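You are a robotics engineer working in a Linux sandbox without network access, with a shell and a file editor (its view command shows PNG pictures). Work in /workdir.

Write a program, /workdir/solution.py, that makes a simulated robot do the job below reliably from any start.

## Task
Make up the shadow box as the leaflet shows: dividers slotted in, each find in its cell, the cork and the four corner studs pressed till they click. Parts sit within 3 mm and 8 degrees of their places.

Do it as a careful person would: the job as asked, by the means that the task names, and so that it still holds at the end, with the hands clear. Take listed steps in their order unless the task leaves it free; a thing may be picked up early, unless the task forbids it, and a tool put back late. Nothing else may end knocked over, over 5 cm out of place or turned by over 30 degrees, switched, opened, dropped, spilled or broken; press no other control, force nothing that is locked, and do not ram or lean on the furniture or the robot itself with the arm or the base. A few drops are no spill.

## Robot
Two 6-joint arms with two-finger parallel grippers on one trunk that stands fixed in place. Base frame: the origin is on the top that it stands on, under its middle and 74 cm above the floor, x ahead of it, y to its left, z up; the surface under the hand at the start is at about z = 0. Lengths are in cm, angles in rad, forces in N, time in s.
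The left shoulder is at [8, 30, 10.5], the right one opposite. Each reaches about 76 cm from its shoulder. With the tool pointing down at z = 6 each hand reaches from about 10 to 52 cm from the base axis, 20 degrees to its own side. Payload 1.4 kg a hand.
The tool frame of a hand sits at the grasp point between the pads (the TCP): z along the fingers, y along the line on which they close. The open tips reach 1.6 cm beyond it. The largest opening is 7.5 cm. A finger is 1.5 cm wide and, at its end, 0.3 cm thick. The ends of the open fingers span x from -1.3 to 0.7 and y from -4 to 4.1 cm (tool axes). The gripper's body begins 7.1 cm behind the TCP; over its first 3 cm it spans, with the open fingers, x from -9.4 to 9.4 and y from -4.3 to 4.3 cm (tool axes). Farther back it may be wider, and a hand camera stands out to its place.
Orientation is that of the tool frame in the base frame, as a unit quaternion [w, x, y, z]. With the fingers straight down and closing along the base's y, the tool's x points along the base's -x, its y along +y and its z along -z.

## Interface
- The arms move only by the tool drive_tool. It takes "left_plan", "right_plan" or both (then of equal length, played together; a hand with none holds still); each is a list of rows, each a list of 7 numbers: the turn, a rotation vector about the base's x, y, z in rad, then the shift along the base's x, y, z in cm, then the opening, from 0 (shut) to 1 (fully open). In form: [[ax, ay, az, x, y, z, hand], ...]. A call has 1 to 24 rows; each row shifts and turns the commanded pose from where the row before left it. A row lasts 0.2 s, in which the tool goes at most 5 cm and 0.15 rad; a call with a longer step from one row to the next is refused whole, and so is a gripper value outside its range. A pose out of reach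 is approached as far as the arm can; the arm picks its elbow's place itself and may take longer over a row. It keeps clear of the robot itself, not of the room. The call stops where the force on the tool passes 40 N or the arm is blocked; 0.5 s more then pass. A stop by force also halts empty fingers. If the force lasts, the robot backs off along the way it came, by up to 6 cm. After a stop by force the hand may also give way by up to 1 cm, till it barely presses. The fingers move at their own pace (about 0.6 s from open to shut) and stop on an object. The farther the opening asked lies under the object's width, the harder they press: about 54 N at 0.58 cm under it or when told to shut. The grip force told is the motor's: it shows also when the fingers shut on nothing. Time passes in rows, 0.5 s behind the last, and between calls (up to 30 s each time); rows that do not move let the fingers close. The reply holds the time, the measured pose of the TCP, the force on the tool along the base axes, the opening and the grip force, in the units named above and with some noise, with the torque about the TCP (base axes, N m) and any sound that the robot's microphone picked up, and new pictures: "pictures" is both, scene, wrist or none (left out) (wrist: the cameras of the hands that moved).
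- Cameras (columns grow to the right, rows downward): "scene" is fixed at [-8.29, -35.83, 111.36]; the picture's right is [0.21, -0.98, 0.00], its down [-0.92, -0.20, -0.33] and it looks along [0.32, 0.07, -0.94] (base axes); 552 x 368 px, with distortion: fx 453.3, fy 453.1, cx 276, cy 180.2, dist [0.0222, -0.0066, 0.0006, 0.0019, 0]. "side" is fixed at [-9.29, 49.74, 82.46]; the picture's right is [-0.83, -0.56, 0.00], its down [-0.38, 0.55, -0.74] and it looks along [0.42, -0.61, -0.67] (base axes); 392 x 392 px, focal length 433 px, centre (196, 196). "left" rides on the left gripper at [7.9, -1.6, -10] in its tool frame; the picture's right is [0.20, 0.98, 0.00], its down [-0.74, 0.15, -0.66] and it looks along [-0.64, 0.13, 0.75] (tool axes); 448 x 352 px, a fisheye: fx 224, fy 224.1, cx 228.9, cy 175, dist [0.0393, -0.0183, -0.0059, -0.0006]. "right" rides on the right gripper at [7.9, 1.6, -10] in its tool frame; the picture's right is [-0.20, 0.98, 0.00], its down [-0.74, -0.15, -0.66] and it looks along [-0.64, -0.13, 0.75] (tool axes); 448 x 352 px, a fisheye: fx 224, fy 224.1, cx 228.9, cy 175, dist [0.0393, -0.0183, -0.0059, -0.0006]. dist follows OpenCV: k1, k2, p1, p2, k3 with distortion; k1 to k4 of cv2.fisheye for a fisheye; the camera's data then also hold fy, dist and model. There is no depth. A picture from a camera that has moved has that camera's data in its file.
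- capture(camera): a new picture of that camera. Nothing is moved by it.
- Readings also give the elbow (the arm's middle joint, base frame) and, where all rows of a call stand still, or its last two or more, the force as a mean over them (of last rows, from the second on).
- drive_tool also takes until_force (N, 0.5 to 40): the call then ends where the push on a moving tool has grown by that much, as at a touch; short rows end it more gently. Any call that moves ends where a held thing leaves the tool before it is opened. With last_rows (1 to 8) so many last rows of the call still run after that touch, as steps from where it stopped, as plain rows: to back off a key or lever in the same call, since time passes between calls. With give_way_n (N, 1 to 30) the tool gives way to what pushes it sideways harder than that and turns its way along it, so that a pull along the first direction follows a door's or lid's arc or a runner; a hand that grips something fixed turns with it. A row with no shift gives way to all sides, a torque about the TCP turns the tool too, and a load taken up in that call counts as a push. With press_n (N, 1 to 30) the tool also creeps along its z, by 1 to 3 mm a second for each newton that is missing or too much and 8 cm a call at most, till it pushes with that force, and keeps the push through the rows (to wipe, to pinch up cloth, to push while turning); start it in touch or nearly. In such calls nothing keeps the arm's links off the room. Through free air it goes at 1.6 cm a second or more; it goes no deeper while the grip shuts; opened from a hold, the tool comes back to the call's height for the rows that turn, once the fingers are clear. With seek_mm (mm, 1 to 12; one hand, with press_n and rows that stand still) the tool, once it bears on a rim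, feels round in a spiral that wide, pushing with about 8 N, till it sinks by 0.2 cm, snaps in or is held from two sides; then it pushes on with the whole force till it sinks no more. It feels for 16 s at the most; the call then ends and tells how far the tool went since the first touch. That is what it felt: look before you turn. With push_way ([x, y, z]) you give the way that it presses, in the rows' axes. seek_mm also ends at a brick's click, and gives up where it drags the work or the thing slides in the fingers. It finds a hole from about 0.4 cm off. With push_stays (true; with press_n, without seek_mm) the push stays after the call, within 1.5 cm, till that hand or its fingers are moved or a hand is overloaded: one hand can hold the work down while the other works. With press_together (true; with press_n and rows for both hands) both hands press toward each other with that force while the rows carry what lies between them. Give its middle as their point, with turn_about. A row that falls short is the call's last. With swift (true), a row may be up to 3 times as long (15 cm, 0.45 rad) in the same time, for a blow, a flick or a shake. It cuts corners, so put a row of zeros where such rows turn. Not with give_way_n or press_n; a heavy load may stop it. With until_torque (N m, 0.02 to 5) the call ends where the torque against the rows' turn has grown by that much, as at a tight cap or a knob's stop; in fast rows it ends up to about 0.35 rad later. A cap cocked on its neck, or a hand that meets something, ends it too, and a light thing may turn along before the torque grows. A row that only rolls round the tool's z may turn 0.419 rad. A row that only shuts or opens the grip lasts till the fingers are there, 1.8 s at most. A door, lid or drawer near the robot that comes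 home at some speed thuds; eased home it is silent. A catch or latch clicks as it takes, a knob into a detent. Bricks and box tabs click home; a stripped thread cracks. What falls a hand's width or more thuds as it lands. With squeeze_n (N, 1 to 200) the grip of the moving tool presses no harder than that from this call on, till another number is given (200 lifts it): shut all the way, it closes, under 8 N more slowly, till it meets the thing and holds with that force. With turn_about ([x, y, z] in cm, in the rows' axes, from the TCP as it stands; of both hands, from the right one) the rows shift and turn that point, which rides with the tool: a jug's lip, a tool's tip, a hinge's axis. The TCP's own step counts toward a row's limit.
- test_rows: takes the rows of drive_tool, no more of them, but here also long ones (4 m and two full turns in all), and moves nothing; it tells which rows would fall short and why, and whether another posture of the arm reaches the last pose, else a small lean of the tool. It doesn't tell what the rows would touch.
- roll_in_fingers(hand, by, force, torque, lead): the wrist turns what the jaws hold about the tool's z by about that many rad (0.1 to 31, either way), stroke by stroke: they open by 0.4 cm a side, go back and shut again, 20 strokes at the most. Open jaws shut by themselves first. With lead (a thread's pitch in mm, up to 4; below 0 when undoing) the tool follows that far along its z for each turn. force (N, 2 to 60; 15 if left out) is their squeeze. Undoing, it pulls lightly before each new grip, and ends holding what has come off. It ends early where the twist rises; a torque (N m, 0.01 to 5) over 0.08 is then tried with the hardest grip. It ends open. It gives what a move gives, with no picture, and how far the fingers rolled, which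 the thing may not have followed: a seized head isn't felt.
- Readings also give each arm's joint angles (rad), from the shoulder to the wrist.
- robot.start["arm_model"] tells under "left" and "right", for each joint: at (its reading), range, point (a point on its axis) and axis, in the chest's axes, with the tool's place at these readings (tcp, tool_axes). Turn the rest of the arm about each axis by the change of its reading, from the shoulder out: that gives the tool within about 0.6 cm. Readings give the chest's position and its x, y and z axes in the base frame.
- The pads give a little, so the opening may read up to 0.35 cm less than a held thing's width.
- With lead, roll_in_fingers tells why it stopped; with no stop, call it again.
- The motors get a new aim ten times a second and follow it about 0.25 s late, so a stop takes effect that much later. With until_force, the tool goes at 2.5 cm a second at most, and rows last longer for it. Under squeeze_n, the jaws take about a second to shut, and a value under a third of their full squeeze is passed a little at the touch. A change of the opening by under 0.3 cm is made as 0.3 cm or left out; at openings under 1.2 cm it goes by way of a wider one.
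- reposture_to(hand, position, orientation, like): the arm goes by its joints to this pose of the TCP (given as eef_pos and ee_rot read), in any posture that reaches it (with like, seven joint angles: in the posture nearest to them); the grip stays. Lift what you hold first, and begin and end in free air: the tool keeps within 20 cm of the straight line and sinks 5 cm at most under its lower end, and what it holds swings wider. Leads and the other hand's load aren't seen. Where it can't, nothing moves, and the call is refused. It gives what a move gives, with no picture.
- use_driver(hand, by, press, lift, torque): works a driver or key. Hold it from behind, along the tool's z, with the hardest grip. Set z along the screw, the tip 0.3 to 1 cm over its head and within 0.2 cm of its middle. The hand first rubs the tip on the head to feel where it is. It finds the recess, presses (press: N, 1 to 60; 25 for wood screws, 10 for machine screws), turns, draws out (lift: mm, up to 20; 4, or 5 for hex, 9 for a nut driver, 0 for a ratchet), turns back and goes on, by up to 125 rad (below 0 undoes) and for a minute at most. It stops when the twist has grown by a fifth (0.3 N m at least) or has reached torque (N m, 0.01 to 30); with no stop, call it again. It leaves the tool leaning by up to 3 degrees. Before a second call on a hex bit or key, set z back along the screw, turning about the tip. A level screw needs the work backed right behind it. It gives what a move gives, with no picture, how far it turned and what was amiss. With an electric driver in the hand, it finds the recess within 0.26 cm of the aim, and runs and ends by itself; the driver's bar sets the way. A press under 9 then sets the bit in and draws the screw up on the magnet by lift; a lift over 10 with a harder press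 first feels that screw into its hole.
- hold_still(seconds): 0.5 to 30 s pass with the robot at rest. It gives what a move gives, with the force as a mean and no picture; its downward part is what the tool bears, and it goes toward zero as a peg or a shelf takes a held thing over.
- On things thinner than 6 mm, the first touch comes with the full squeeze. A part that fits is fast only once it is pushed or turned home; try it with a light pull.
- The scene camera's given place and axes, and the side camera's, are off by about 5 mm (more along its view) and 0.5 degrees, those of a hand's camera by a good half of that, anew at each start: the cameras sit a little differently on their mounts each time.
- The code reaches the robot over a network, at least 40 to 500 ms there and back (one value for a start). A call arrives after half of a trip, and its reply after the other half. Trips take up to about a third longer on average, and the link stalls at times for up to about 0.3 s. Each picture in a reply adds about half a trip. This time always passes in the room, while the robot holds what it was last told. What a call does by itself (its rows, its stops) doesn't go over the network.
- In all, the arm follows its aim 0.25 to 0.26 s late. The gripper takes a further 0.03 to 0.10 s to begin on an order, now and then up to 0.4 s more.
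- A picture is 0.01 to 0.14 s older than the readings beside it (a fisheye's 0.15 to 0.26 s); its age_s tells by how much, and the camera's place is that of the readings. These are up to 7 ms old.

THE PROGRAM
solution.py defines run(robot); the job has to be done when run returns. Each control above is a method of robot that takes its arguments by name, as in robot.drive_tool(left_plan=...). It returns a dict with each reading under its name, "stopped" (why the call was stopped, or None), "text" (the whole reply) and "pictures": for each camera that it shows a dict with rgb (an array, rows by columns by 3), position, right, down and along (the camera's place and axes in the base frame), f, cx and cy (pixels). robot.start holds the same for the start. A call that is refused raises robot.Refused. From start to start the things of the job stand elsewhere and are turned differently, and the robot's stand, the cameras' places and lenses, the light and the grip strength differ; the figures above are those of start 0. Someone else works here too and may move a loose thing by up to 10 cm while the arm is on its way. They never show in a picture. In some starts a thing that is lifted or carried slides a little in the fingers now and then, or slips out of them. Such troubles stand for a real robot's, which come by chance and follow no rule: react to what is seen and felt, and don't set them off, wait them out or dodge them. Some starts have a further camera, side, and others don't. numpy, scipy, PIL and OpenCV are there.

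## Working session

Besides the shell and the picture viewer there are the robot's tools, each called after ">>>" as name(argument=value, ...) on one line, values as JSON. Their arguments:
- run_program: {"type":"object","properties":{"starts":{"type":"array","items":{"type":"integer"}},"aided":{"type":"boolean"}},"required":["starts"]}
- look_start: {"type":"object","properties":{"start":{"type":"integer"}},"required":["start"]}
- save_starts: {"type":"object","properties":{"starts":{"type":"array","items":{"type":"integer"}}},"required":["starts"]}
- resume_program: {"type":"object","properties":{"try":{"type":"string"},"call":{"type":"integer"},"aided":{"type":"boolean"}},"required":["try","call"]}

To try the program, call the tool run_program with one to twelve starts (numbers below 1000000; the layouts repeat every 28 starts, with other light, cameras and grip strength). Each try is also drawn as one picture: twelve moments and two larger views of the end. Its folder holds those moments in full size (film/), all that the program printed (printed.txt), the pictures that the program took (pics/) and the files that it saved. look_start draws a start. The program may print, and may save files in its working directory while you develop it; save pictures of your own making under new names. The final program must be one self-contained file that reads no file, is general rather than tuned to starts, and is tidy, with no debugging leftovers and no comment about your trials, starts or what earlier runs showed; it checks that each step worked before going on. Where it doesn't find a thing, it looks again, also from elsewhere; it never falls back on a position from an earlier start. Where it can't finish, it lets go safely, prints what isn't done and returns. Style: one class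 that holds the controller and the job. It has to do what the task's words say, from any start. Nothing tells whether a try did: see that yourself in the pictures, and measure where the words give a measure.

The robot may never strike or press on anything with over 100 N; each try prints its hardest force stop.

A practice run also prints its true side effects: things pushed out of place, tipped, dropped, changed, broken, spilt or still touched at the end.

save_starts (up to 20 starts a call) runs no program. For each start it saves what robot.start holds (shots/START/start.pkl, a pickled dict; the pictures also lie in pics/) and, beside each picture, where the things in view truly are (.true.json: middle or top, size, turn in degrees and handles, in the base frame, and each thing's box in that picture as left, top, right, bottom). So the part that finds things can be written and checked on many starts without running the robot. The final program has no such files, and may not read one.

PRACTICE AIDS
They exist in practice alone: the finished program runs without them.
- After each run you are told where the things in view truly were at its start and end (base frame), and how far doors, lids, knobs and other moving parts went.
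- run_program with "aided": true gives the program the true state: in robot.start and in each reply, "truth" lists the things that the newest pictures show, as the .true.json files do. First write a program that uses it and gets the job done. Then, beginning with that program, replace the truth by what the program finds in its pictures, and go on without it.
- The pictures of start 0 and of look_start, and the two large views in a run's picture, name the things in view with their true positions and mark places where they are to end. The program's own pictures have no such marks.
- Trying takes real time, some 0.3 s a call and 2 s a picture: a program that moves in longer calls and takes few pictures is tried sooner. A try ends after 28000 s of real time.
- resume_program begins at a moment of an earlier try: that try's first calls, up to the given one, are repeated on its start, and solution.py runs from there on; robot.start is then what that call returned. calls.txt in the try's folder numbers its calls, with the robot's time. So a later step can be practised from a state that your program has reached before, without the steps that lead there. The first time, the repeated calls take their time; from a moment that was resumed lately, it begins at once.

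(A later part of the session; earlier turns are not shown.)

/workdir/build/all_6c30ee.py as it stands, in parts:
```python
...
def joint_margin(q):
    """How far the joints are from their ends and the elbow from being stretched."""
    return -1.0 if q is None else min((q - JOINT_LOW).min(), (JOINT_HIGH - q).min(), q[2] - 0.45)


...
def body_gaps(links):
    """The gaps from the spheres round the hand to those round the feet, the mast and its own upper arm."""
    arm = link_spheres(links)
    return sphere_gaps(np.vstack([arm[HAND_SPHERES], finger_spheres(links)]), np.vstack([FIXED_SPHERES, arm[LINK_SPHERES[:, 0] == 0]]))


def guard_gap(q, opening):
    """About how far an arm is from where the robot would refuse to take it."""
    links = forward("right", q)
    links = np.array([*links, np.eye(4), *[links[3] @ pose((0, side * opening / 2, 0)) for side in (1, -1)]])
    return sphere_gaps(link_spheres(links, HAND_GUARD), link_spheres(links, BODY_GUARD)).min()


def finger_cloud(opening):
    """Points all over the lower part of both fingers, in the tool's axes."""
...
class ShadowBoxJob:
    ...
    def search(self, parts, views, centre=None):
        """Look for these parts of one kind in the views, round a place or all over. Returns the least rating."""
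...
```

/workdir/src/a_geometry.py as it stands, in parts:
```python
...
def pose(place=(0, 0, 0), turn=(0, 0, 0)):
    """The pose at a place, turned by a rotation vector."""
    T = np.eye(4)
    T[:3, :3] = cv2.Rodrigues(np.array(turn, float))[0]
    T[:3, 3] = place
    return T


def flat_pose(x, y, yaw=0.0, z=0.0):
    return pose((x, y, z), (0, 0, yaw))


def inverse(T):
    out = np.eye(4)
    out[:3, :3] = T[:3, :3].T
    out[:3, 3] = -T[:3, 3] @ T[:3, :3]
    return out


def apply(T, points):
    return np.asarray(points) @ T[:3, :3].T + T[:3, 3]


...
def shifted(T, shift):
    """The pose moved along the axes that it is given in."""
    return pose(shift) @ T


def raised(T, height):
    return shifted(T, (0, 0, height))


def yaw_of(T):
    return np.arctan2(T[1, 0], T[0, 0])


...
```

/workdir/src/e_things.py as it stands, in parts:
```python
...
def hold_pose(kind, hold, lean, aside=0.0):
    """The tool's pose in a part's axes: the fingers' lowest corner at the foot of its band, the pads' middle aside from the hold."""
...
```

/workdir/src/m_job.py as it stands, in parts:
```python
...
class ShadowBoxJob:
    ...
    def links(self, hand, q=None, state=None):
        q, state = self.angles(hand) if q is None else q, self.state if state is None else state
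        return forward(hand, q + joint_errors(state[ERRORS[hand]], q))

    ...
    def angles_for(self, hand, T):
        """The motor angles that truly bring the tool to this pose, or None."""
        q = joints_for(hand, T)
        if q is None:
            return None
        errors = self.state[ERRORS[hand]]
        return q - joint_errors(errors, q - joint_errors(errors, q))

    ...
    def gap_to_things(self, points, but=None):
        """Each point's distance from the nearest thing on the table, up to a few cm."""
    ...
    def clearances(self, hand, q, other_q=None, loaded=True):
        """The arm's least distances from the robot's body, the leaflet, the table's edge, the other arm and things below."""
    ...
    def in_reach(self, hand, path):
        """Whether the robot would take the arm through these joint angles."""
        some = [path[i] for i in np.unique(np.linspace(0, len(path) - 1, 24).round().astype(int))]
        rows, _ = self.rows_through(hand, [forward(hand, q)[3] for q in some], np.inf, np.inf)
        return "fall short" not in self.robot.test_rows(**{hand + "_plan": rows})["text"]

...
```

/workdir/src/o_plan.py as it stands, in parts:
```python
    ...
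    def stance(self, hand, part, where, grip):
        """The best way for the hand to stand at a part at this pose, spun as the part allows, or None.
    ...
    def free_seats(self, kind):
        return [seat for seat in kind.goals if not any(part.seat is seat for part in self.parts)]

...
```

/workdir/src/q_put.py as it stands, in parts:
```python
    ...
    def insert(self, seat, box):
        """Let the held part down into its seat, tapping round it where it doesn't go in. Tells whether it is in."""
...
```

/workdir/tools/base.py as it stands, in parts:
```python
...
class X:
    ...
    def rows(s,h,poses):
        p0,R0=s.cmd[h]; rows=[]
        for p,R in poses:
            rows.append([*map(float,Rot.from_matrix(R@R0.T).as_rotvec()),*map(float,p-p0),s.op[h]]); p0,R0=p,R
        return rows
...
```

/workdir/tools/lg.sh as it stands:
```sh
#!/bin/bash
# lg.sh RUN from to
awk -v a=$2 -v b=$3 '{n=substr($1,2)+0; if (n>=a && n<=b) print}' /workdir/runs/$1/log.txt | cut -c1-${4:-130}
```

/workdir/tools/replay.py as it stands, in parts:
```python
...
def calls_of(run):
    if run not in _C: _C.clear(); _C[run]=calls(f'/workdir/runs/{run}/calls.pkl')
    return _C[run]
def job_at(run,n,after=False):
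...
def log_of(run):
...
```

```bash
cd /workdir; cat > /tmp/w/t2.py <<'E'
import sys; sys.path.insert(0,'/workdir/tools')
from replay import *
import collections
by=collections.defaultdict(list)
for d in sorted(glob.glob('/workdir/runs/02[46]_*')):
    run=d.split('/')[-1]; out=[]
    for n,t,k,h in log_of(run):
        if t.startswith('insert') and k.racked:
            m=re.search(r'miss \[(.*)\]',t); out.append(('' if 'True' in t else 'F')+(m.group(1).split()[2] if m else '?'))
        elif t.startswith('insert True') and not k.pressed:
            by[k.name].append(float(re.search(r'miss \[(.*)\]',t).group(1).split()[2]))
    print(run,*out)
for k,v in by.items(): print(k,len(v),'%.2f %.2f  %.2f..%.2f'%(np.mean(v),np.std(v),min(v),max(v)))
E
python /tmp/w/t2.py; tools/lg.sh 026_start88 73 200 | cut -c1-104 | grep -v "settle\|ease\|rise\|square_up\|box share" | head -70
```

```text
024_start57 -0.28 -0.14 -0.01 F1.43 -0.14
024_start60 0.42 F2.56 F2.46 F3.05 F2.65 F1.31 F1.73
024_start66 -0.12 0.10 0.22 -0.15
024_start67 -0.19 0.02 -0.03 0.03
024_start69 -0.17 -0.15 0.05 -0.03
024_start70 -0.18 -0.18 -0.16 -0.36
024_start71 -0.38 -0.03 -0.03 -0.02
024_start74 -0.21 0.14 0.10 F1.49 0.05
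024_start75 -0.25 -0.09 -0.04 -0.09
024_start76 -0.12 F1.29 -0.15 -0.09 -0.00
024_start77 -0.25 -0.11 -0.03 -0.06
024_start78 -0.21 -0.05 -0.00 0.03
026_start104 -0.17 -0.12 -0.17 0.06
026_start107 -0.15 -0.15 -0.20 -0.16
026_start108 -0.22 -0.07 -0.13 -0.17
026_start109 -0.19 -0.06 -0.06 -0.05
026_start110 -0.25 -0.10 -0.06 0.01
026_start111 -0.18 F1.06 -0.50 -0.30
026_start84 -0.11 -0.20 -0.23 -0.28
026_start86 -0.19 -0.08 -0.09 -0.09
026_start88 -0.26 F1.45 0.12 -0.19 F0.23 F1.01 0.17
026_start89 -0.23 -0.30 -0.24 -0.12
026_start93 0.02 -0.05 -0.11 -0.12
026_start96 0.05 -0.47 0.06 F0.88 F0.80 F0.75 F0.62 F0.70 F0.72 F0.50 F0.33 -0.38
bottle 21 -0.07 0.07  -0.22..0.05
teal spool 21 -0.10 0.10  -0.24..0.23
red spool 20 -0.14 0.06  -0.22..0.03
large bead 19 0.00 0.05  -0.13..0.10
large cog 19 -0.03 0.05  -0.13..0.06
small bead 19 -0.02 0.06  -0.16..0.09
small cog 18 -0.04 0.08  -0.19..0.23
thimble 18 -0.07 0.04  -0.12..0.04
domino 18 0.06 0.08  -0.11..0.22
mask 18 0.02 0.03  -0.06..0.10
#73 t175 SEATED long divider rating 0.80 share 0.80 n 124 [0.04 0.13 -0.07] [77 -17 -2]
#73 t175 PLAN short divider left lean 0 cost 1.2 w0.4/2.4 lead 0 gap 9.5 from [26 23] to [16 -2] 
#75 t179  measure short divider 0.63 [0.70 0.02 0.02 -0.00]
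#81 t188  close True 0.29 52.4 [0.05 -0.00 0.12]
#82 t190  held merit 0.70 [0.10 -0.01 -0.01] [2 4 11]  
#82 t190 pick True
#84 t193  held merit 0.52 0.69 [0.51 -0.02 -0.16] [2 96 -8] SLID 
#87 t198  held merit 0.75 [0.19 -0.01 0.01] [-1 3 -2] SLID miss [0.26 0.02 3.50] -7
#93 t209  glide lower_to  err [-0.00 0.01 0.60] F [0 0 4] miss [-0.01 0.00 2.04] -3
#94 t211  glide lower_to  err [0.01 0.04 0.27] F [-1 2 3] miss [0.02 -0.00 2.06] -3
#95 t216  WIGGLE insert miss [-0.01 0.02 2.04] -5
#96 t217  glide lower_to  err [-0.01 -0.02 0.55] F [0 0 5] miss [-0.04 0.02 1.99] -2
#97 t218  glide work_in 3 err [-0.07 0.01 0.39] F [-1 0 7] miss [-0.04 0.09 1.59] -2
#98 t223  WIGGLE work_in miss [0.05 0.06 1.55] -2
#99 t224  glide work_in 5 err [-0.03 0.11 0.73] F [1 -2 12] miss [0.07 0.07 1.50] 0
#100 t229  WIGGLE work_in miss [0.20 0.06 1.48] -2
#101 t230  glide work_in 7 err [-0.01 0.24 0.76] F [1 2 13] miss [0.22 0.07 1.45] -2
#101 t230 insert False miss [0.22 0.07 1.45] -2
#103 t232 SQUARE_UP
#109 t245   deliver -> False
#109 t245 SET_DOWN
#111 t247  held merit 0.41 0.66 [-1.00 0.01 -0.19] [-6 60 -5] SLID 
#113 t251  glide feel_table  err [0.10 -0.02 0.67] F [0 -1 3] 
#113 t251  table 0.12
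#116 t254   set_down -> True
#116 t254 PLAN short divider left lean 0 cost 1.1 w0.4/2.4 lead 0 gap 13.6 from [39 16] to [16 -2] 
#118 t256  measure short divider 0.70 [-0.18 0.06 -0.13 0.00]
#118 t256  measure corner stud 0.83 [-0.15 -0.02 -0.03 0.00]
#122 t262  close True 0.29 52.9 [-0.03 0.00 0.02]
#123 t264  held merit 0.61 [0.03 -0.01 -0.03] [0 11 4]  
#123 t264 pick True
#125 t268  held merit 0.58 0.72 [0.01 -0.01 0.00] [0 -1 -3]  
#127 t271  held merit 0.57 0.61 [-0.02 -0.00 -0.01] [1 4 1]  miss [-0.13 0.23 3.03] -1
#131 t280  glide lower_to  err [0.03 0.08 -0.39] F [-2 -1 0] miss [0.11 0.02 1.32] -4
#132 t281  glide work_in 3 err [-0.03 0.11 -0.36] F [0 0 4] miss [0.11 0.10 0.16] -4
#133 t282  glide work_in 3 err [-0.03 0.10 0.57] F [1 -1 11] miss [0.10 0.09 0.12] -1
#133 t282 insert True miss [0.10 0.09 0.12] -1
#136 t286 SEATED short divider rating 0.97 share 0.97 n 62 [-0.08 0.11 -0.00] [57 6 -6]
#136 t286 PLAN short divider left lean 0 cost 1.7 w0.4/2.4 lead 0 gap 5.2 from [22 23] to [21 -3] 
#138 t290  measure short divider 0.73 [0.23 -0.06 -0.25 -0.00]
#144 t299  close True 0.29 53.2 [-0.06 0.00 0.07]
#145 t301  held merit 0.65 [-0.03 -0.00 -0.01] [1 6 -2]  
#145 t301 pick True
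#147 t304  held merit 0.85 [-0.03 0.00 -0.02] [-0 7 -2]  
#149 t306  held merit 0.89 [0.02 0.00 0.01] [-2 -3 0]  miss [0.02 0.21 2.84] -5
#155 t317  glide lower_to  err [0.01 -0.05 0.69] F [1 -0 5] miss [-0.05 -0.01 2.42] -4
#156 t318  glide lower_to  err [0.04 -0.03 0.35] F [1 -0 2] miss [-0.03 -0.03 2.43] -1
#157 t323  WIGGLE insert miss [0.02 0.01 1.94] -4
#158 t324  glide lower_to  err [-0.02 0.02 0.05] F [-1 -1 -0] miss [0.01 0.04 1.78] -4
#159 t326  glide work_in 3 err [-0.14 0.02 -0.59] F [2 -2 0] miss [0.00 0.18 0.38] -1
#160 t327  glide work_in 3 err [-0.08 0.04 0.24] F [0 -2 7] miss [0.02 0.11 -0.19] -1
#160 t327 insert True miss [0.02 0.11 -0.19] -1
#163 t331 SEATED short divider rating 0.90 share 0.90 n 32 [-0.00 0.16 0.00] [60 -2 6]
#163 t331 PLAN short divider left lean 0 cost 1.9 w0.4/2.4 lead 0 gap 13.5 from [30 23] to [27 -5] 
#165 t334  measure short divider 0.72 [0.56 0.05 0.01 -0.01]
#169 t340  close True 0.29 52.9 [-0.07 0.00 0.03]
#170 t342  held merit 0.67 [0.03 -0.01 -0.02] [1 7 5]  
#170 t342 pick True
#172 t345  held merit 0.91 [-0.01 -0.01 -0.00] [0 2 -2]  
#174 t347  held merit 0.81 [0.00 0.00 -0.00] [0 1 1]  miss [0.08 0.18 3.13] -8
#180 t358  glide lower_to  err [0.04 0.08 -0.04] F [0 -0 -0] miss [0.08 -0.01 1.69] 1
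#181 t360  glide work_in 3 err [-0.06 0.07 -0.54] F [-1 2 2] miss [0.05 0.10 0.36] -1
#182 t361  glide work_in 3 err [-0.07 0.05 0.69] F [2 -3 9] miss [0.02 0.10 0.26] 1
#183 t366  WIGGLE work_in miss [0.04 0.09 0.25] 0
#184 t367  glide work_in 5 err [-0.10 0.07 0.66] F [2 -3 11] miss [0.02 0.13 0.23] -1
#185 t372  WIGGLE work_in miss [0.01 0.11 0.23] 2
#186 t373  glide work_in 7 err [-0.13 0.05 0.65] F [-1 1 12] miss [-0.02 0.14 0.23] 0
#186 t373 insert False miss [-0.02 0.14 0.23] 0
#188 t376 SQUARE_UP
#197 t394  held merit 0.83 [-0.02 -0.00 -0.02] [0 8 0]  
```

```bash
cd /workdir; tools/lg.sh 026_start111 60 400 | cut -c1-124 | grep "PLAN\|STOCK\|LOOK\|drive\|insert\|SET_\|SEAT" | head -40; tools/lg.sh 026_start84 190 300 | cut -c1-124 | grep "PLAN\|STOCK\|LOOK\|drive\|insert\|SET_\|SEAT" | head -30;  tools/lg.sh 026_start88 340 900 | cut -c1-164 | grep "PLAN\|STOCK\|LOOK\|drive\|insert\|SET_\|SEAT" | head -30
```

```text
#71 t183 insert True miss [-0.05 0.00 -0.18] 3
#74 t187 SEATED long divider rating 0.70 share 0.70 n 109 [0.03 -0.02 -0.05] [-4 -14 -1]
#74 t187 PLAN short divider right lean 0 cost 1.1 w0.4/2.4 lead 0 gap 3.2 from [13 3] to [27 -39] 
#93 t227  WIGGLE insert miss [0.31 -0.02 2.09] -4
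#99 t243 insert False miss [-0.03 0.01 1.06] -4
#116 t275  WIGGLE insert miss [-0.07 0.02 1.97] -2
#119 t279 insert True miss [-0.13 -0.02 -0.50] 2
#122 t284 SEATED short divider rating 0.89 share 0.89 n 44 [0.03 0.04 0.00] [-4 -1 -3]
#122 t284 PLAN short divider right lean 0 cost 1.6 w0.4/2.4 lead 0 gap 7.6 from [16 6] to [24 -34] 
#141 t320 insert True miss [-0.08 -0.01 -0.30] -1
#144 t324 SEATED short divider rating 1.00 share 1.00 n 27 [0.00 0.02 -0.00] [-10 -1 1]
#144 t324 PLAN None
#144 t324 LOOK_EVERYWHERE
#163 t368 STOCK missing []
#163 t368 PLAN None
#163 t368 LOOK_EVERYWHERE
#182 t412 STOCK missing []
#182 t412 PLAN None
#182 t412 LOOK_EVERYWHERE
#201 t454 STOCK missing []
#201 t454 PLAN None
#201 t454 LOOK_EVERYWHERE
#220 t498 STOCK missing []
#220 t498 PLAN None
#220 t498 LOOK_EVERYWHERE
#239 t540 STOCK missing []
#239 t540 PLAN None
#239 t540 LOOK_EVERYWHERE
#258 t583 STOCK missing []
#258 t583 PLAN None
#258 t583 LOOK_EVERYWHERE
#277 t626 STOCK missing []
#277 t626 PLAN None
#277 t626 LOOK_EVERYWHERE
#296 t670 STOCK missing []
#296 t670 PLAN None
#296 t670 LOOK_EVERYWHERE
#315 t713 STOCK missing []
#315 t713 PLAN None
#315 t713 LOOK_EVERYWHERE
#196 t392 insert True miss [-0.02 0.04 -0.11] -1
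#199 t395 SEATED red spool rating 0.70 share 0.70 n 80 [0.03 -0.01 -0.02] [16 1 -0]
#199 t395 PLAN None
#199 t395 LOOK_EVERYWHERE
#219 t438 STOCK missing []
#219 t438 PLAN None
#219 t438 LOOK_EVERYWHERE
#243 t486 STOCK missing []
#243 t486 PLAN None
#243 t486 LOOK_EVERYWHERE
#264 t528 STOCK missing []
#264 t528 PLAN None
#264 t528 LOOK_EVERYWHERE
#288 t576 STOCK missing []
#288 t576 PLAN None
#288 t576 LOOK_EVERYWHERE
#352 t660 insert True miss [0.08 0.00 -0.04] 3
#355 t664 SEATED large cog rating 0.81 share 0.81 n 50 [-0.05 0.07 0.02] [-8 18 -9]
#355 t664 PLAN small bead right lean 0 cost 1.0 w2.1/4.1 lead 0 gap 9.8 from [31 -45] to [31 -2] 
#371 t692 insert True miss [-0.01 0.03 -0.02] 2
#374 t696 SEATED small bead rating 0.80 share 0.80 n 32 [-0.07 0.03 0.01] [-12 23 -0]
#374 t696 PLAN small cog right lean 10 cost 14.8 w2.2/3.5 lead 0 gap -0.3 from [-0 -37] to [12 -4] 
#380 t698 PLAN small cog right lean 38 cost 15.6 w2.2/3.5 lead 0 gap -0.3 from [-0 -37] to [12 -4] 
#384 t698 PLAN None
#384 t698 LOOK_EVERYWHERE
#406 t742 STOCK missing []
#406 t742 PLAN small cog right lean 10 cost 12.4 w2.2/3.5 lead 0 gap -0.1 from [-1 -37] to [12 -4] 
#415 t750 PLAN small cog right lean 38 cost 14.4 w2.2/3.5 lead 0 gap -0.1 from [-1 -37] to [12 -4] 
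#421 t750 PLAN None
#421 t750 LOOK_EVERYWHERE
#443 t796 STOCK missing []
#443 t796 PLAN small cog right lean 10 cost 11.4 w2.2/3.5 lead 0 gap 0.0 from [-1 -37] to [12 -4] 
#450 t800 PLAN small cog right lean 38 cost 13.8 w2.2/3.5 lead 0 gap -0.0 from [-1 -37] to [12 -4] 
#456 t800 PLAN None
#456 t800 LOOK_EVERYWHERE
#478 t842 STOCK missing []
#478 t842 PLAN small cog right lean 10 cost 11.7 w2.2/3.5 lead 0 gap -0.0 from [-1 -37] to [12 -4] 
#487 t851 PLAN small cog right lean 38 cost 14.1 w2.2/3.5 lead 0 gap -0.1 from [-1 -37] to [12 -4] 
#493 t851 PLAN None
#493 t851 LOOK_EVERYWHERE
#515 t897 STOCK missing []
#515 t897 PLAN small cog right lean 10 cost 12.1 w2.2/3.5 lead 0 gap -0.1 from [-1 -37] to [12 -4] 
#522 t901 PLAN small cog right lean 38 cost 14.1 w2.2/3.5 lead 0 gap -0.1 from [-1 -37] to [12 -4] 
#528 t901 PLAN None
#528 t901 LOOK_EVERYWHERE
#550 t943 STOCK missing []
```

```bash
cd /workdir; cat src/b_arm.py; cat > /tmp/w/t3.py <<'E'
import sys; sys.path.insert(0,'/workdir/tools')
from replay import *
np.set_printoptions(precision=2,suppress=True,linewidth=150)
for run,n,name in (('026_start111',164,'short divider'),('026_start84',220,'cork')):
    job=job_at(run,n); job.reply=[c[2] for c in calls_of(run)[:n] if 'time' in c[2]][-1]; job.stances={}; job.shunned=[]
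    p=[p for p in job.parts if p.kind.name==name and p.seat is None][0]
    print(run,p.pose[:3,3],yaw_of(p.pose)/DEG,'box',job.state[BOX_STATE],'leaflet',job.leaflet[:2,3],yaw_of(job.leaflet)/DEG,'in leaflet axes',(inverse(job.leaflet)@p.pose)[:2,3])
    for hand in HANDS:
        for g in GRIPS[name][:14]:
            a=job.stance(hand,p,p.pose,g); b=job.stance(hand,p,job.box()@job.free_seats(p.kind)[0],g)
            if a or b: print(hand,'%.0f'%(np.arcsin(norm(g.pose[:2,2]))/DEG),a and round(a.cost,1),b and round(b.cost,1))
E
python /tmp/w/t3.py
```

```text
# ------------------------------------------------------------------------------------------------ arm

SHOULDER = {"left": np.array([6, 30, 10.5]), "right": np.array([6, -30, 10.5])}
MIRROR = {"left": np.diag([1.0, -1, 1, 1]), "right": np.eye(4)}
JOINT_LOW = np.array([-2.583, -1.536, 0.035, -1.536, 0.035, -2.059])
JOINT_HIGH = np.array([3.019, 2.059, 3.054, 1.536, 3.107, 2.059])
JOINT_STIFFNESS = np.array([8000, 8000, 6500, 750, 1000, 1000])  # N cm per rad
UPPER_ARM, FOREARM, WRIST = 26.4, np.array([-6, 0, 24.5]), 7.4
TCP_FROM_WRIST = np.array([4.4, 0, 16.63])
CAMERA_MOUNT = pose_from_axes((7.88, 1.63, -10), [(-0.203, 0.9792, 0), (-0.7384, -0.153, -0.6568),
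                                                  (-0.6431, -0.1334, 0.754)])
CAMERA = {"right": CAMERA_MOUNT, "left": MIRROR["left"] @ CAMERA_MOUNT @ np.diag([-1.0, 1, 1, 1])}
FULL_OPENING = 7.5
TIP = 1.6  # how far the fingertips reach beyond the TCP
QUARTER_TURN = pose(turn=(-np.pi / 2, 0, 0))


def forward(hand, q):
    """The poses of the upper arm, the forearm, the wrist and the tool at these joint angles."""
    upper = pose(turn=(0, 0, q[0])) @ pose((2, 0, 0), (0, q[1], 0))
    fore = upper @ pose((0, 0, UPPER_ARM), (0, q[2], 0))
    wrist = fore @ pose(FOREARM, (0, q[3], 0))
    tool = wrist @ pose((0, 0, WRIST), (q[4], 0, 0)) @ pose(turn=(0, q[5], 0)) @ QUARTER_TURN @ pose(TCP_FROM_WRIST)
    return pose(SHOULDER[hand]) @ MIRROR[hand] @ np.array([upper, fore, wrist, tool]) @ MIRROR[hand]


def joints_for(hand, T):
    """The joint angles that give this tool pose, or None where it is too far."""
    T = MIRROR[hand] @ shifted(T, -SHOULDER[hand]) @ MIRROR[hand]
    wrist = apply(T, -TCP_FROM_WRIST)
    azimuth = np.arctan2(wrist[1], wrist[0])
    T = pose(turn=(0, 0, -azimuth)) @ T
    pitch, swing = np.arctan2(T[0, 2], T[2, 2]) % (2 * np.pi), np.arccos(np.clip(T[1, 2], -1, 1))
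    roll = (pose(turn=(0, pitch, 0)) @ pose(turn=(swing, 0, 0))).T[:3, :3] @ T[:3, 0]
    out, up = np.hypot(*wrist[:2]) - 2 - WRIST * np.sin(pitch), wrist[2] - WRIST * np.cos(pitch)
    length = norm(FOREARM)
    cosine = (out ** 2 + up ** 2 - UPPER_ARM ** 2 - length ** 2) / (2 * UPPER_ARM * length)
    if abs(cosine) > 1:
        return None
    bend = np.arccos(cosine)
    shoulder = np.arctan2(out, up) - np.arctan2(length * np.sin(bend), UPPER_ARM + length * cosine)
    elbow = bend - np.arctan2(FOREARM[0], FOREARM[2])
    return np.array([azimuth, shoulder, elbow, pitch - shoulder - elbow, swing, np.arctan2(-roll[2], roll[0])])


def joint_margin(q):
    """How far the joints are from their ends and the elbow from being stretched."""
    return -1.0 if q is None else min((q - JOINT_LOW).min(), (JOINT_HIGH - q).min(), q[2] - 0.45)


def joint_errors(errors, q):
    """How far the links stand from the motors' readings: six offsets and four sags under gravity."""
    upper, fore, hand = np.sin(np.cumsum(q[1:4]))
    return errors[:6] + [0, errors[6] * upper + errors[7] * fore, errors[8] * fore, errors[9] * hand, 0, 0]


def finger_points(opening, sections):
    """Corners of both fingers in the tool's axes; a section is (z, back x, thickness)."""
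    return np.array([[[(x, side * (opening / 2 + y), z) for x in (0.66, back) for y in (0, thickness)]
                      for z, back, thickness in sections] for side in (-1, 1)])


FINGER_SECTIONS = [(1.6, -0.5, 0.27), (0.7, -1.25, 0.39), (-0.3, -2.1, 0.56), (-1.25, -3.0, 0.73), (-3.2, -4.7, 1.55),
                   (-5.3, -6.4, 2.45), (-7.2, -8.0, 2.45)]
TIP_CORNERS = np.array([(0.63, 0, TIP), (-0.5, 0, TIP), (-3.0, 0, -1.25)])
# Spheres round the links: (index in forward(), x, y, z, radius).
LINK_SPHERES = np.array([(0, 0, 0, 3, 4.5), (0, 0, 0, 8, 4), (0, 0, 0, 13, 4), (0, 0, 0, 19, 4.2), (0, 0, 0, 26.4, 5),
                         (1, -6, 0, 3, 4.8), (1, -6, 0, 11, 3.8), (1, -6, 0, 18, 3.8),
                         (2, 0, 0, 0, 4.2), (2, 0, 0, 7.4, 4), (2, -6, 0, 7.7, 3.3), (3, -4.4, 0, -12, 3.5), (3, 3.5, 0, -11.5, 1.5),
                         *[(3, 9.2, y, -11.8, 1.8) for y in (-1.7, 1.7)],
                         *[(3, x, y, -8.2, 2.4) for x in (-7.4, -1) for y in (-2.6, 2.6)]])
HAND_SPHERES = LINK_SPHERES[:, 0] >= 2
FINGER_SPHERES = np.array([(x, y, z, radius) for y in (-1.7, 1.7) for x, z, radius in ((0, 0.3, 1.2), (-0.8, -3.2, 2.5), (-4, -5.2, 2.8))])
# The arms' feet and the mast: (x, y, z, radius).
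FIXED_SPHERES = np.array([*[(6, y, z, 4.8) for y in (-30, 30) for z in (2, 6.5, 11)], (0, 0, 1, 5.8), (0, 0, 6, 4.7),
                          *[(-0.37 * (z - 8), 0, z, 2.8) for z in range(12, 64, 4)]])
# The wider spheres by which the robot keeps its right hand clear of itself; 4 is the base, 5 and 6 are the fingers.
HAND_GUARD = np.array([
    *[(index, x, side * y, z, radius) for side, index in ((1, 5), (-1, 6)) for x, y, z, radius in (
        (-0.3, -0.05, 0.7, 2.3), (0, 0.85, -3.2, 2.3), (-4.4, -0.05, -5.7, 4.1), (0.1, 2.15, -5.9, 2), (-8.9, 2.25, -6.4, 1.8))],
    *[(3, x, side * y, -7.7, radius) for side in (1, -1) for x, y, radius in ((-0.7, 3.4, 2.2), (-7.6, 2.5, 3.2))],
    (3, 9.8, 1.6, -11.8, 1.6), (3, 9.2, 3.1, -11.4, 1.4), (3, 7.5, 1.3, -11.4, 2), (3, -4.6, 0, -13.2, 4.3),
    (2, 0.9, 0, 7.8, 3.6), (2, -6.4, 0, 6.7, 4.8), (2, 0.7, 0, -1.2, 4.3)])
BODY_GUARD = np.array([
    *[(4, x, side * y, z, radius) for side in (1, -1) for x, y, z, radius in (
        (6.4, 22.7, 4.3, 2.8), (5.9, 29.7, 4.7, 3.4), (6, 36.8, 4.3, 3.1), (6.1, 30, 10.2, 5.3))],
    (4, 0.3, 0, 3.5, 3.8), (4, 0, 0, 8.7, 2.2), (4, -1.3, 0, 13.7, 1.1), (4, -2.9, 0, 17.3, 1.7),
    *[(4, -0.37 * (z - 8), 0, z, 2.7) for z in range(22, 64, 4)],
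    (0, 0, 0, 2.4, 3.7), (0, 0, 0, 4.9, 3.7), *[(0, 0, 0, z, 3) for z in (8.5, 13, 18, 23)]])
PARKED = np.array([0, -0.35, 1.35, 0.5, np.pi / 2, 0])


def link_spheres(links, table=LINK_SPHERES):
    """The spheres round an arm whose links stand at these poses, as rows of (x, y, z, radius)."""
    frames = links[table[:, 0].astype(int)]
    return np.c_[np.einsum("nij,nj->ni", frames[:, :3, :3], table[:, 1:4]) + frames[:, :3, 3], table[:, 4]]


def finger_spheres(links):
    return np.c_[apply(links[3], FINGER_SPHERES[:, :3]), FINGER_SPHERES[:, 3]]


def sphere_gaps(some, others):
    return norm(some[:, None, :3] - others[:, :3], axis=2) - some[:, 3:] - others[:, 3]


def body_gaps(links):
    """The gaps from the spheres round the hand to those round the feet, the mast and its own upper arm."""
    arm = link_spheres(links)
    return sphere_gaps(np.vstack([arm[HAND_SPHERES], finger_spheres(links)]), np.vstack([FIXED_SPHERES, arm[LINK_SPHERES[:, 0] == 0]]))


def guard_gap(q, opening):
    """About how far an arm is from where the robot would refuse to take it."""
    links = forward("right", q)
    links = np.array([*links, np.eye(4), *[links[3] @ pose((0, side * opening / 2, 0)) for side in (1, -1)]])
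    return sphere_gaps(link_spheres(links, HAND_GUARD), link_spheres(links, BODY_GUARD)).min()


def finger_cloud(opening):
    """Points all over the lower part of both fingers, in the tool's axes."""
    sections = np.array(FINGER_SECTIONS)[::-1].T
    z = TIP - np.array([0, 0.3, 0.6, 1, 1.4, 1.9, 2.4, 3, 3.7, 4.5])
    x = np.linspace(0.66, np.interp(z, sections[0], sections[1]), 7)
    y = opening / 2 + np.outer([0, 1], np.interp(z, sections[0], sections[2]))
    return np.stack(np.broadcast_arrays(x[:, None], np.r_[y, -y], z), -1).reshape(-1, 3)


026_start111 [19.48  9.19  0.5 ] 132.73886201438955 box [ 23.53 -33.56   5.26   0.01] leaflet [42.  5.] 54.0 in leaflet axes [-9.85 20.69]
left 0 0.2 None
left 10 0.1 None
left 10 0.4 None
left 20 0.4 None
right 0 0.5 None
right 10 0.4 None
right 10 1.7 None
right 20 0.4 None
right 20 1.2 None
right 30 0.4 None
right 30 1.1 None
right 38 0.5 None
right 38 1.5 None
right 45 0.6 None
026_start84 [ 49.97 -38.4    0.  ] -2.6336916464002333e-07 box [ 27.73 -19.32   4.76   0.02] leaflet [ 43. -15.] 6.0 in leaflet axes [  4.48 -24.  ]
left 38 None 3.6
right 0 None 0.6
right 10 None 0.5
right 10 None 0.7
right 20 None 0.6
right 20 None 1.1
right 30 None 1.0
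right 30 None 2.2
right 38 None 1.4
right 38 None 3.0
right 0 None 0.6
right 0 None 0.6
right 10 None 0.5
right 10 None 0.5
right 10 None 0.7
```

```bash
cd /workdir; cat > /tmp/w/t4.py <<'E'
import sys; sys.path.insert(0,'/workdir/tools')
from replay import *
np.set_printoptions(precision=1,suppress=True,linewidth=150)
def why(job,hand,p,where,grips,spins=None):
    for g in grips:
        for spin in spins or p.kind.spins:
            T=where@spin@g.pose; low=job.angles_for(hand,raised(T,-.3)); high=job.angles_for(hand,raised(T,CARRY_HEIGHT-where[2,3]+.3))
            if min(joint_margin(low),joint_margin(high))<0: continue
            print('lean %3.0f'%(np.degrees(np.arctan2(g.pose[:2,2]@flat_pose(0,0,p.kind.holds[0][3])[:2,0],-g.pose[2,2]))),'yaw %4.0f'%(yaw_of(T)/DEG),'margin %.2f'%min(joint_margin(low),joint_margin(high)),'guard %.1f %.1f'%(guard_gap(low,g.width+1.3),guard_gap(high,g.width+1.3)),job.clearances(hand,low,PARKED,False),job.clearances(hand,high,PARKED,False),'fingers %.2f'%job.gap_to_things(apply(T,finger_cloud(g.width+.8)),p).min())
def load(run,n,name):
    job=job_at(run,n); job.reply=[c[2] for c in calls_of(run)[:n] if 'time' in c[2]][-1]; job.stances={}; job.shunned=[]
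    return job,[p for p in job.parts if p.kind.name==name and p.seat is None][0]
if __name__=='__main__':
    job,p=load('026_start111',164,'short divider')
    why(job,'right',p,job.box()@job.free_seats(p.kind)[0],GRIPS[p.kind.name])
    job,p=load('026_start84',220,'cork')
    why(job,'right',p,p.pose,[g for g in GRIPS['cork'] if g.price<1.9][:12:3],p.kind.spins[::3])
E
python /tmp/w/t4.py
```

```text
lean   0 yaw -148 margin 0.28 guard -1.8 0.9 [-0.3 31.2  9.6 48.1  6. ] [ 2.7 34.1  8.8 48.2  6. ] fingers 0.45
lean  10 yaw -148 margin 0.33 guard -2.6 0.4 [-1.5 33.2  7.3 48.5  6. ] [ 2.5 36.1  7.  48.8  6. ] fingers 0.58
lean -10 yaw -148 margin 0.21 guard -1.0 1.7 [ 1.4 29.4 12.8 47.8  6. ] [ 3.3 32.3 11.5 47.1  6. ] fingers 0.34
lean  20 yaw -148 margin 0.36 guard -3.2 -0.3 [-1.6 34.6  4.5 48.9  6. ] [ 1.3 37.5  4.7 48.9  6. ] fingers 0.57
lean -20 yaw -148 margin 0.14 guard 0.3 1.9 [ 2.2 27.2 16.3 47.1  6. ] [ 3.1 30.1 14.5 45.6  6. ] fingers -0.02
lean  30 yaw -148 margin 0.35 guard -2.3 -0.4 [-0.5 34.7  3.2 46.   6. ] [ 0.3 37.6  3.8 45.9  6. ] fingers 0.57
lean -30 yaw -148 margin 0.07 guard 1.5 2.0 [ 2.8 24.3 17.1 46.5  1.3] [ 3.3 27.2 16.9 44.7  6. ] fingers 0.04
lean  38 yaw -148 margin 0.31 guard -1.6 -1.0 [-0.4 34.7  5.  41.5  4.2] [-0.1 37.6  5.6 41.5  6. ] fingers 0.57
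lean -38 yaw -148 margin 0.02 guard 2.0 2.1 [ 3.2 22.4 17.4 45.9 -0.2] [ 3.4 25.3 17.2 44.6  6. ] fingers -0.08
lean -38 yaw   32 margin 0.05 guard -2.1 -2.1 [-1.8 30.3  8.4 37.9 -0.2] [-1.2 33.2  8.3 37.9  6. ] fingers -0.08
lean  45 yaw -148 margin 0.22 guard -2.7 -1.2 [-0.8 34.7  9.4 36.7  3.1] [-0.1 37.6  9.7 36.8  6. ] fingers 0.55
lean   0 yaw  -90 margin 0.13 guard 19.1 20.0 [18.  -5.7 13.3 50.4  6. ] [18.  -3.3 13.3 50.4  6. ] fingers 6.00
lean   0 yaw   90 margin 0.06 guard 19.5 20.0 [18.  -2.7 13.7 51.2  6. ] [18.  -0.2 13.7 51.2  6. ] fingers 6.00
lean  20 yaw   90 margin 0.16 guard 19.1 20.0 [18.  -4.9 13.4 50.7  6. ] [18.  -1.7 13.4 50.6  6. ] fingers 6.00
lean  20 yaw  135 margin 0.50 guard 18.2 19.0 [18.  -3.3 14.9 50.7  6. ] [18.  -2.2 14.9 50.6  6. ] fingers 6.00
lean  20 yaw  180 margin 0.58 guard 18.0 17.9 [18.  -3.2 15.6 50.8  6. ] [18.  -1.9 15.6 50.7  6. ] fingers 6.00
lean  20 yaw -135 margin 0.36 guard 18.5 19.4 [18.  -3.7 15.  50.9  6. ] [18.  -1.  15.  50.9  6. ] fingers 6.00
lean -30 yaw  -90 margin 0.24 guard 18.8 19.5 [18.  -8.4 13.1 49.   3. ] [18.  -5.1 13.1 48.8  6. ] fingers 6.00
lean -30 yaw   45 margin 0.08 guard 17.1 17.8 [18.  -1.2 18.2 51.6  3. ] [18.  -0.8 18.2 51.5  6. ] fingers 6.00
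```

```bash
cd /workdir; tools/lg.sh 026_start84 288 330 | grep PLAN | cut -c1-150; tools/lg.sh 026_start88 374 423 | cut -c1-200; cat > /tmp/w/t5.py <<'E'
from t4 import *
job,p=load('026_start88',407,'small cog')
print(p.pose[:3,3],yaw_of(p.pose)/DEG,job.state[ERRORS['right']]*1000)
k=p.kind; rows=[]
for lean in np.arange(-45,50,7.5)*DEG:
  for aside in (0,.55,-.55):
    g=hold_pose(k,k.holds[0],lean,aside)
    for yaw in np.arange(0,360,6)*DEG:
        T=p.pose@flat_pose(0,0,yaw)@g; low=job.angles_for('right',raised(T,-.3))
        if joint_margin(low)>.02:
            rows.append((min(guard_gap(low,k.holds[0][0]+.8),9),lean/DEG,aside,yaw_of(T)/DEG,yaw/DEG%36,joint_margin(low),job.clearances('right',low,PARKED,False).min(),job.gap_to_things(apply(T,finger_cloud(3)),p).min()))
rows.sort(reverse=True); np.set_printoptions(precision=2); print(np.array(rows[:25]))
E
cd /tmp/w; python t5.py; cd /workdir; python - <<'E'
import json,glob
for f in sorted(glob.glob('/workdir/shots/*/pics/000_scene.true.json'),key=lambda s:int(s.split('/')[3])):
    n=int(f.split('/')[3])
    if n%28==4:
        d=json.load(open(f)); d=d if isinstance(d,list) else d.get('things',d)
        print(n,[(t['name'],t['centre']) for t in d if 'cog' in t['name']])
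E
```

```text
#288 t576 PLAN None
#309 t618 PLAN None
#374 t696  glide rise  err [-0.09 -0.12 -0.56] F [-1 1 -1] 
#374 t696  box share 0.89 n 251 [-0.01 0.01 -0.05] [-2 -0 -1]
#374 t696 SEATED small bead rating 0.80 share 0.80 n 32 [-0.07 0.03 0.01] [-12 23 -0]
#374 t696 PLAN small cog right lean 10 cost 14.8 w2.2/3.5 lead 0 gap -0.3 from [-0 -37] to [12 -4] 
#380 t698 PLAN small cog right lean 38 cost 15.6 w2.2/3.5 lead 0 gap -0.3 from [-0 -37] to [12 -4] 
#384 t698 PLAN None
#384 t698 LOOK_EVERYWHERE
#406 t742 STOCK missing []
#406 t742   look_everywhere -> None
#406 t742 PLAN small cog right lean 10 cost 12.4 w2.2/3.5 lead 0 gap -0.1 from [-1 -37] to [12 -4] 
#415 t750 PLAN small cog right lean 38 cost 14.4 w2.2/3.5 lead 0 gap -0.1 from [-1 -37] to [12 -4] 
#421 t750 PLAN None
#421 t750 LOOK_EVERYWHERE
[ -0.6 -37.1   0. ] 10.454178157033915 [  2.1   1.7  -0.4  -1.9  35.8 -13.6 -13.1  10.    9.6   7.8]
[[  1.78 -37.5    0.55  26.05  30.     0.04  -4.3    1.34]
 [  1.6  -37.5    0.55  32.05   0.     0.11  -3.7    1.25]
 [  1.57 -30.     0.55  26.05  30.     0.05  -2.81   1.67]
 [  1.42 -37.5    0.55  38.05   6.     0.17  -2.94   1.18]
 [  1.3  -37.5    0.    26.05  30.     0.05  -3.77   0.93]
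 [  1.29 -45.     0.55  26.05  30.     0.04  -5.72   0.99]
 [  1.28 -30.     0.    26.05  30.     0.06  -2.28   1.21]
 [  1.17 -30.     0.55  32.05   0.     0.11  -2.22   1.55]
 [  1.13 -45.     0.55 -45.95  30.     0.08  -1.65   0.85]
 [  1.13 -37.5    0.    32.05   0.     0.11  -3.19   0.88]
 [  1.12 -45.     0.55  32.05   0.     0.1   -5.06   0.93]
 [  1.11 -37.5    0.55  44.05  12.     0.23  -2.41   1.13]
 [  1.07   0.     0.55   8.05  12.     0.04  -1.51   2.59]
 [  1.06 -22.5   -0.55  20.05  24.     0.02  -0.86   0.97]
 [  1.04   0.     0.     8.05  12.     0.06  -1.36   2.04]
 [  1.01 -30.    -0.55  26.05  30.     0.06  -1.74   0.79]
 [  1.01  -7.5    0.    14.05  18.     0.03  -1.62   1.78]
 [  1.01 -15.     0.55  20.05  24.     0.03  -0.78   2.07]
 [  0.97 -37.5    0.    38.05   6.     0.17  -2.45   0.85]
 [  0.96 -45.     0.55  38.05   6.     0.17  -4.24   0.89]
 [  0.93 -37.5    0.55 -45.95  30.     0.06  -0.46   1.12]
 [  0.92 -15.     0.    20.05  24.     0.04  -1.01   1.55]
 [  0.87  -7.5   -0.55  14.05  18.     0.04  -1.66   1.25]
 [  0.84 -30.     0.    32.05   0.     0.11  -1.7    1.12]
 [  0.83 -37.5   -0.55  26.05  30.     0.05  -3.23   0.61]]
4 [('large cog', [33.8, -22.4, 0.4]), ('small cog', [0.0, -36.8, 0.4])]
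```

```bash
cat > /tmp/w/t5.py <<'E'
from t4 import *
job,p=load('026_start88',407,'small cog')
k=p.kind; rows=[]
for lean in LEANS:
  for aside in (0,.55):
    g=hold_pose(k,k.holds[0],lean,aside)
    for yaw in np.arange(0,360,6)*DEG:
        T=p.pose@flat_pose(0,0,yaw)@g; low=job.angles_for('right',raised(T,-.3))
        if joint_margin(low)>.03 and guard_gap(low,3.3)>0.2:
            L=job.links('right',low); G=body_gaps(L); i,j=np.unravel_index(G.argmin(),G.shape)
            hs=[]
            for lead in (0,3,-3):
                high=job.angles_for('right',shifted(T,[lead*T[1,1],-lead*T[0,1],6.2])); hs.append(guard_gap(high,3.3) if joint_margin(high)>.03 else -9)
            rows.append((guard_gap(low,3.3),lean/DEG,aside,yaw_of(T)/DEG,yaw/DEG%36,joint_margin(low),G.min(),i,j,*hs))
rows.sort(key=lambda r:-min(r[0],max(r[-3:]))); np.set_printoptions(precision=2); print(np.array(rows[:22])); print(len(FIXED_SPHERES),HAND_SPHERES.sum())
E
cd /tmp/w; python t5.py; grep -n "test_rows" /workdir/runs/026_start88/calls.txt | sed -n 1,3p >/dev/null; python - <<'E'
import sys; sys.path.insert(0,'/workdir/tools')
from replay import *
C=calls_of('026_start88')
for n in list(range(375,385))+list(range(407,416)): print(n,C[n][0],C[n][2]['text'][:230].replace('\n',' ') if C[n][0]=='test_rows' else '')
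E
```

```text
[[  1.72 -38.     0.55  26.05  30.     0.04  -0.44   5.    22.     1.64  -9.    -0.83]
 [  1.57 -30.     0.55  26.05  30.     0.05  -0.87   5.    22.     2.12   3.58  -0.42]
 [  1.53 -38.     0.55  32.05   0.     0.11  -0.33   5.    22.     1.44  -9.    -0.96]
 [  1.28 -30.     0.    26.05  30.     0.06  -1.2    5.    22.     1.63   3.36  -0.82]
 [  1.35 -38.     0.55  38.05   6.     0.17  -0.17   5.    22.     1.23  -9.    -1.03]
 [  1.17 -30.     0.55  32.05   0.     0.11  -0.79   5.    22.     1.91   3.27  -0.56]
 [  1.24 -38.     0.    26.05  30.     0.05  -0.82   5.    22.     1.16  -9.    -1.21]
 [  1.07   0.     0.55   8.05  12.     0.04  -1.82   5.    21.     1.51  -9.    -1.04]
 [  1.07 -38.     0.    32.05   0.     0.11  -0.71   5.    22.     0.96   3.23  -1.31]
 [  1.12 -38.     0.55  44.05  12.     0.23   0.03   5.    22.     1.03  -9.    -1.05]
 [  1.04   0.     0.     8.05  12.     0.06  -1.59   5.    21.     1.02  -9.    -1.46]
 [  0.9  -38.     0.    38.05   6.     0.17  -0.56   5.    22.     0.77   2.97  -1.34]
 [  0.84 -38.     0.55 -45.95  30.     0.06   1.16  12.     0.    -0.04   1.32  -9.  ]
 [  0.84 -30.     0.    32.05   0.     0.11  -1.15   5.    22.     1.42   3.03  -0.94]
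 [  0.83 -38.     0.55  50.05  18.     0.29   0.03   6.    22.     0.84  -9.    -1.  ]
 [  0.78 -30.     0.55  38.05   6.     0.17  -0.65   5.    22.     1.63   2.98  -0.66]
 [  0.73 -10.     0.55  20.05  24.     0.05  -3.42   5.    21.     2.58  -9.    -0.23]
 [  0.64 -38.     0.   -45.95  30.     0.04   1.02  12.     0.    -0.17   1.01  -9.  ]
 [  0.61 -20.     0.55  26.05  30.     0.07  -2.11   5.    21.     2.32   3.42  -0.23]
 [  0.75 -38.     0.    44.05  12.     0.23  -0.35   5.    22.     0.59  -9.    -1.3 ]
 [  0.58 -38.     0.55  56.05  24.     0.33  -0.17   6.    22.     0.65  -9.    -0.9 ]
 [  0.55 -10.     0.    20.05  24.     0.06  -3.53   5.    21.     2.08  -9.    -0.74]]
21 11
375 drive_tool 
376 test_rows right hand would fall short: row 23, 24 (row 23: the arm would meet the robot's body; short by 0.5 cm and 0.052 rad; no clear posture reaches the last pose from here; it does with the tool turned by [0.262, -0.017, -0.052] rad abo
377 test_rows right hand would fall short: row 23, 24 (row 23: the arm would meet the robot's body; short by 0.8 cm and 0.087 rad; no clear posture reaches the last pose from here; it does with the tool turned by [0.262, -0.017, -0.052] rad abo
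378 test_rows right hand would fall short: row 23, 24 (row 23: the arm would meet the robot's body; short by 0.4 cm and 0.035 rad; no clear posture reaches the last pose from here; it does with the tool turned by [0.262, -0.017, -0.035] rad abo
379 test_rows right hand would fall short: row 23, 24 (row 23: the arm would meet the robot's body; short by 0.5 cm and 0.052 rad; no clear posture reaches the last pose from here; it does with the tool turned by [0.262, -0.017, -0.052] rad abo
380 test_rows right hand would fall short: row 23, 24 (row 23: the arm would meet the robot's body; short by 0.8 cm and 0.087 rad; no clear posture reaches the last pose from here; it does with the tool turned by [0.262, -0.017, -0.052] rad abo
381 test_rows right hand would fall short: row 24 (row 24: the arm would meet the robot's body; short by 6.1 cm and 0.0 rad; no clear posture reaches the last pose from here; it does with the tool turned by [0.244, -0.105, 0.0] rad about the ba
382 test_rows right hand would fall short: row 24 (row 24: the arm would meet the robot's body; short by 6.1 cm and 0.0 rad; no clear posture reaches the last pose from here; it does with the tool turned by [0.244, -0.105, 0.0] rad about the ba
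383 test_rows right hand would fall short: row 24 (row 24: the arm would meet the robot's body; short by 6.1 cm and 0.0 rad; no clear posture reaches the last pose from here; it does with the tool turned by [0.244, -0.105, 0.0] rad about the ba
384 test_rows right hand would fall short: row 24 (row 24: the arm would meet the robot's body; short by 6.1 cm and 0.0 rad; no clear posture reaches the last pose from here; it does with the tool turned by [0.244, -0.105, 0.0] rad about the ba
407 test_rows every row is in reach
408 drive_tool 
409 drive_tool 
410 test_rows right hand would fall short: row 24 (row 24: the arm would meet the robot's body; short by 6.2 cm and 0.0 rad; no clear posture reaches the last pose from here; it does with the tool turned by [0.262, -0.017, -0.035] rad about the
411 test_rows right hand would fall short: row 24 (row 24: the arm would meet the robot's body; short by 6.2 cm and 0.0 rad; no clear posture reaches the last pose from here; it does with the tool turned by [0.262, -0.017, -0.035] rad about the
412 test_rows right hand would fall short: row 24 (row 24: the arm would meet the robot's body; short by 6.1 cm and 0.07 rad; no clear posture reaches the last pose from here; it does with the tool turned by [0.262, -0.017, -0.035] rad about th
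413 test_rows right hand would fall short: row 24 (row 24: the arm would meet the robot's body; short by 6.2 cm and 0.0 rad; no clear posture reaches the last pose from here; it does with the tool turned by [0.262, -0.017, -0.035] rad about the
414 test_rows right hand would fall short: row 24 (row 24: the arm would meet the robot's body; short by 6.2 cm and 0.0 rad; no clear posture reaches the last pose from here; it does with the tool turned by [0.262, -0.017, -0.035] rad about the
415 test_rows right hand would fall short: row 24 (row 24: the arm would meet the robot's body; short by 6.1 cm and 0.07 rad; no clear posture reaches the last pose from here; it does with the tool turned by [0.262, -0.017, -0.035] rad about th
```

```bash
cat > /tmp/w/t5.py <<'E'
from t4 import *
job,p=load('026_start88',407,'small cog')
k=p.kind; rows=[]; print(job.table.round(2)[::3])
for lean in LEANS:
  for aside in (0,.55):
    g=hold_pose(k,k.holds[0],lean,aside)
    for yaw in np.arange(0,360,6)*DEG:
        T=p.pose@flat_pose(0,0,yaw)@g; low=job.angles_for('right',raised(T,-.3))
        if joint_margin(low)>.03 and guard_gap(low,3.3)>0.5:
            print('%.2f %4.0f %.2f %4.0f'%(guard_gap(low,3.3),lean/DEG,aside,yaw_of(T)/DEG),job.clearances('right',low,PARKED,False))
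E
cd /tmp/w; python t5.py; grep -n "def table_edge" -A26 /workdir/src/f_search.py; cd /workdir; ls runs/026_start88/pics | head -3; python - <<'E'
import cv2,numpy as np
a=cv2.imread('/workdir/runs/026_start88/film/00_0s.png'); print(a.shape); cv2.imwrite('/workdir/v/a.png',a)
E
```

```text
[[ 0.9  0.3 76.9]
 [ 0.   1.  58. ]
 [-1.  -0.2 24. ]
 [ 0.  -1.  69. ]
 [ 1.  -0.  67. ]]
1.04    0 0.00    8 [-1.4 30.3  4.3 45.3  6. ]
1.07    0 0.55    8 [-1.5 30.4  3.7 45.6  6. ]
0.55  -10 0.00   20 [-1.7 30.9  1.6 47.5  6. ]
0.73  -10 0.55   20 [-1.5 31.   1.  47.7  6. ]
0.61  -20 0.55   26 [-0.1 31.5 -1.  50.4  3.6]
1.28  -30 0.00   26 [ 0.8 31.8 -2.3 51.5  2.5]
0.84  -30 0.00   32 [ 0.9 31.8 -1.7 51.6  2.5]
1.57  -30 0.55   26 [ 1.1 31.9 -2.8 51.5  2.5]
1.17  -30 0.55   32 [ 1.2 31.8 -2.2 51.6  2.5]
0.78  -30 0.55   38 [ 1.3 31.7 -1.5 51.8  2.5]
0.64  -38 0.00  -46 [ 1.  31.6 -0.1 47.9  0.9]
1.24  -38 0.00   26 [ 1.2 32.  -3.9 51.7  0.9]
1.07  -38 0.00   32 [ 1.3 31.9 -3.3 51.9  0.9]
0.90  -38 0.00   38 [ 1.4 31.8 -2.5 52.   0.9]
0.75  -38 0.00   44 [ 1.7 31.7 -2.  52.1  0.9]
0.84  -38 0.55  -46 [ 1.2 31.9 -0.5 47.6  0.9]
1.72  -38 0.55   26 [ 1.6 32.1 -4.4 51.7  0.9]
1.53  -38 0.55   32 [ 1.7 32.  -3.8 51.9  0.9]
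1.35  -38 0.55   38 [ 1.8 31.9 -3.  52.   0.9]
1.12  -38 0.55   44 [ 2.  31.8 -2.5 52.2  0.9]
0.83  -38 0.55   50 [ 2.  31.7 -2.2 52.3  0.9]
0.58  -38 0.55   56 [ 1.8 31.6 -1.7 52.4  0.9]
140:def table_edge(views):
141-    """The convex outline of the table as far as it was seen, as rows of (normal, distance)."""
142-    seen = (top_view(views, table_likeness, 0, steepest=0.4) > 0.3).astype(np.uint8)
143-    seen = cv2.morphologyEx(seen, cv2.MORPH_OPEN, np.ones((5, 5), np.uint8))
144-    feet = [SHOULDER[hand][:2] + (x, y) for hand in HANDS for x in (-24, 10) for y in (-8, 8)]
145-    corners = cv2.convexHull(np.vstack([GRID[seen > 0], feet]).astype(np.float32))[:, 0]
146-    sides = np.roll(corners, -1, 0) - corners
147-    normals = sides[:, ::-1] * (1, -1) / norm(sides, axis=1, keepdims=True)
148-    return np.c_[normals, (normals * corners).sum(1)]
149-
150-
151-def clear_pixels(lens, camera, spheres, gripper=None):
152-    """Where a picture isn't taken up by the robot. The gripper is its pose in the camera's axes and its opening."""
153-    rays = pixel_rays(lens)
154-    centres = apply(inverse(camera), spheres[:, :3])
155-    distances = norm(centres, axis=1)
156-    limits = np.sqrt(np.maximum(distances ** 2 - spheres[:, 3] ** 2, 1))
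157-    coarse = (rays[::2, ::2] @ centres.T.astype(np.float32) < limits).all(2).astype(np.uint8) * 255
158-    clear = cv2.resize(coarse, rays.shape[1::-1], interpolation=cv2.INTER_NEAREST)
159-    if gripper:
160-        where, opening = gripper
161-        clear[rays[..., 2] < 0.51] = 0
162-        pieces = [finger[i:i + 2].reshape(-1, 3) for finger in finger_points(opening, FINGER_SECTIONS)
163-                  for i in range(len(finger) - 1)]
164-        pieces += [[(x, y + dy, z) for x in (0.8, -9) for dy in (0, 2) for z in (-6, -11)] for y in range(-5, 5, 2)]
165-        for piece in pieces:
166-            cv2.fillConvexPoly(clear, cv2.convexHull(project(lens, apply(where, piece)).round().astype(np.int32)), 0)
000_left.json
000_left.png
000_right.json
(400, 640, 3)
```

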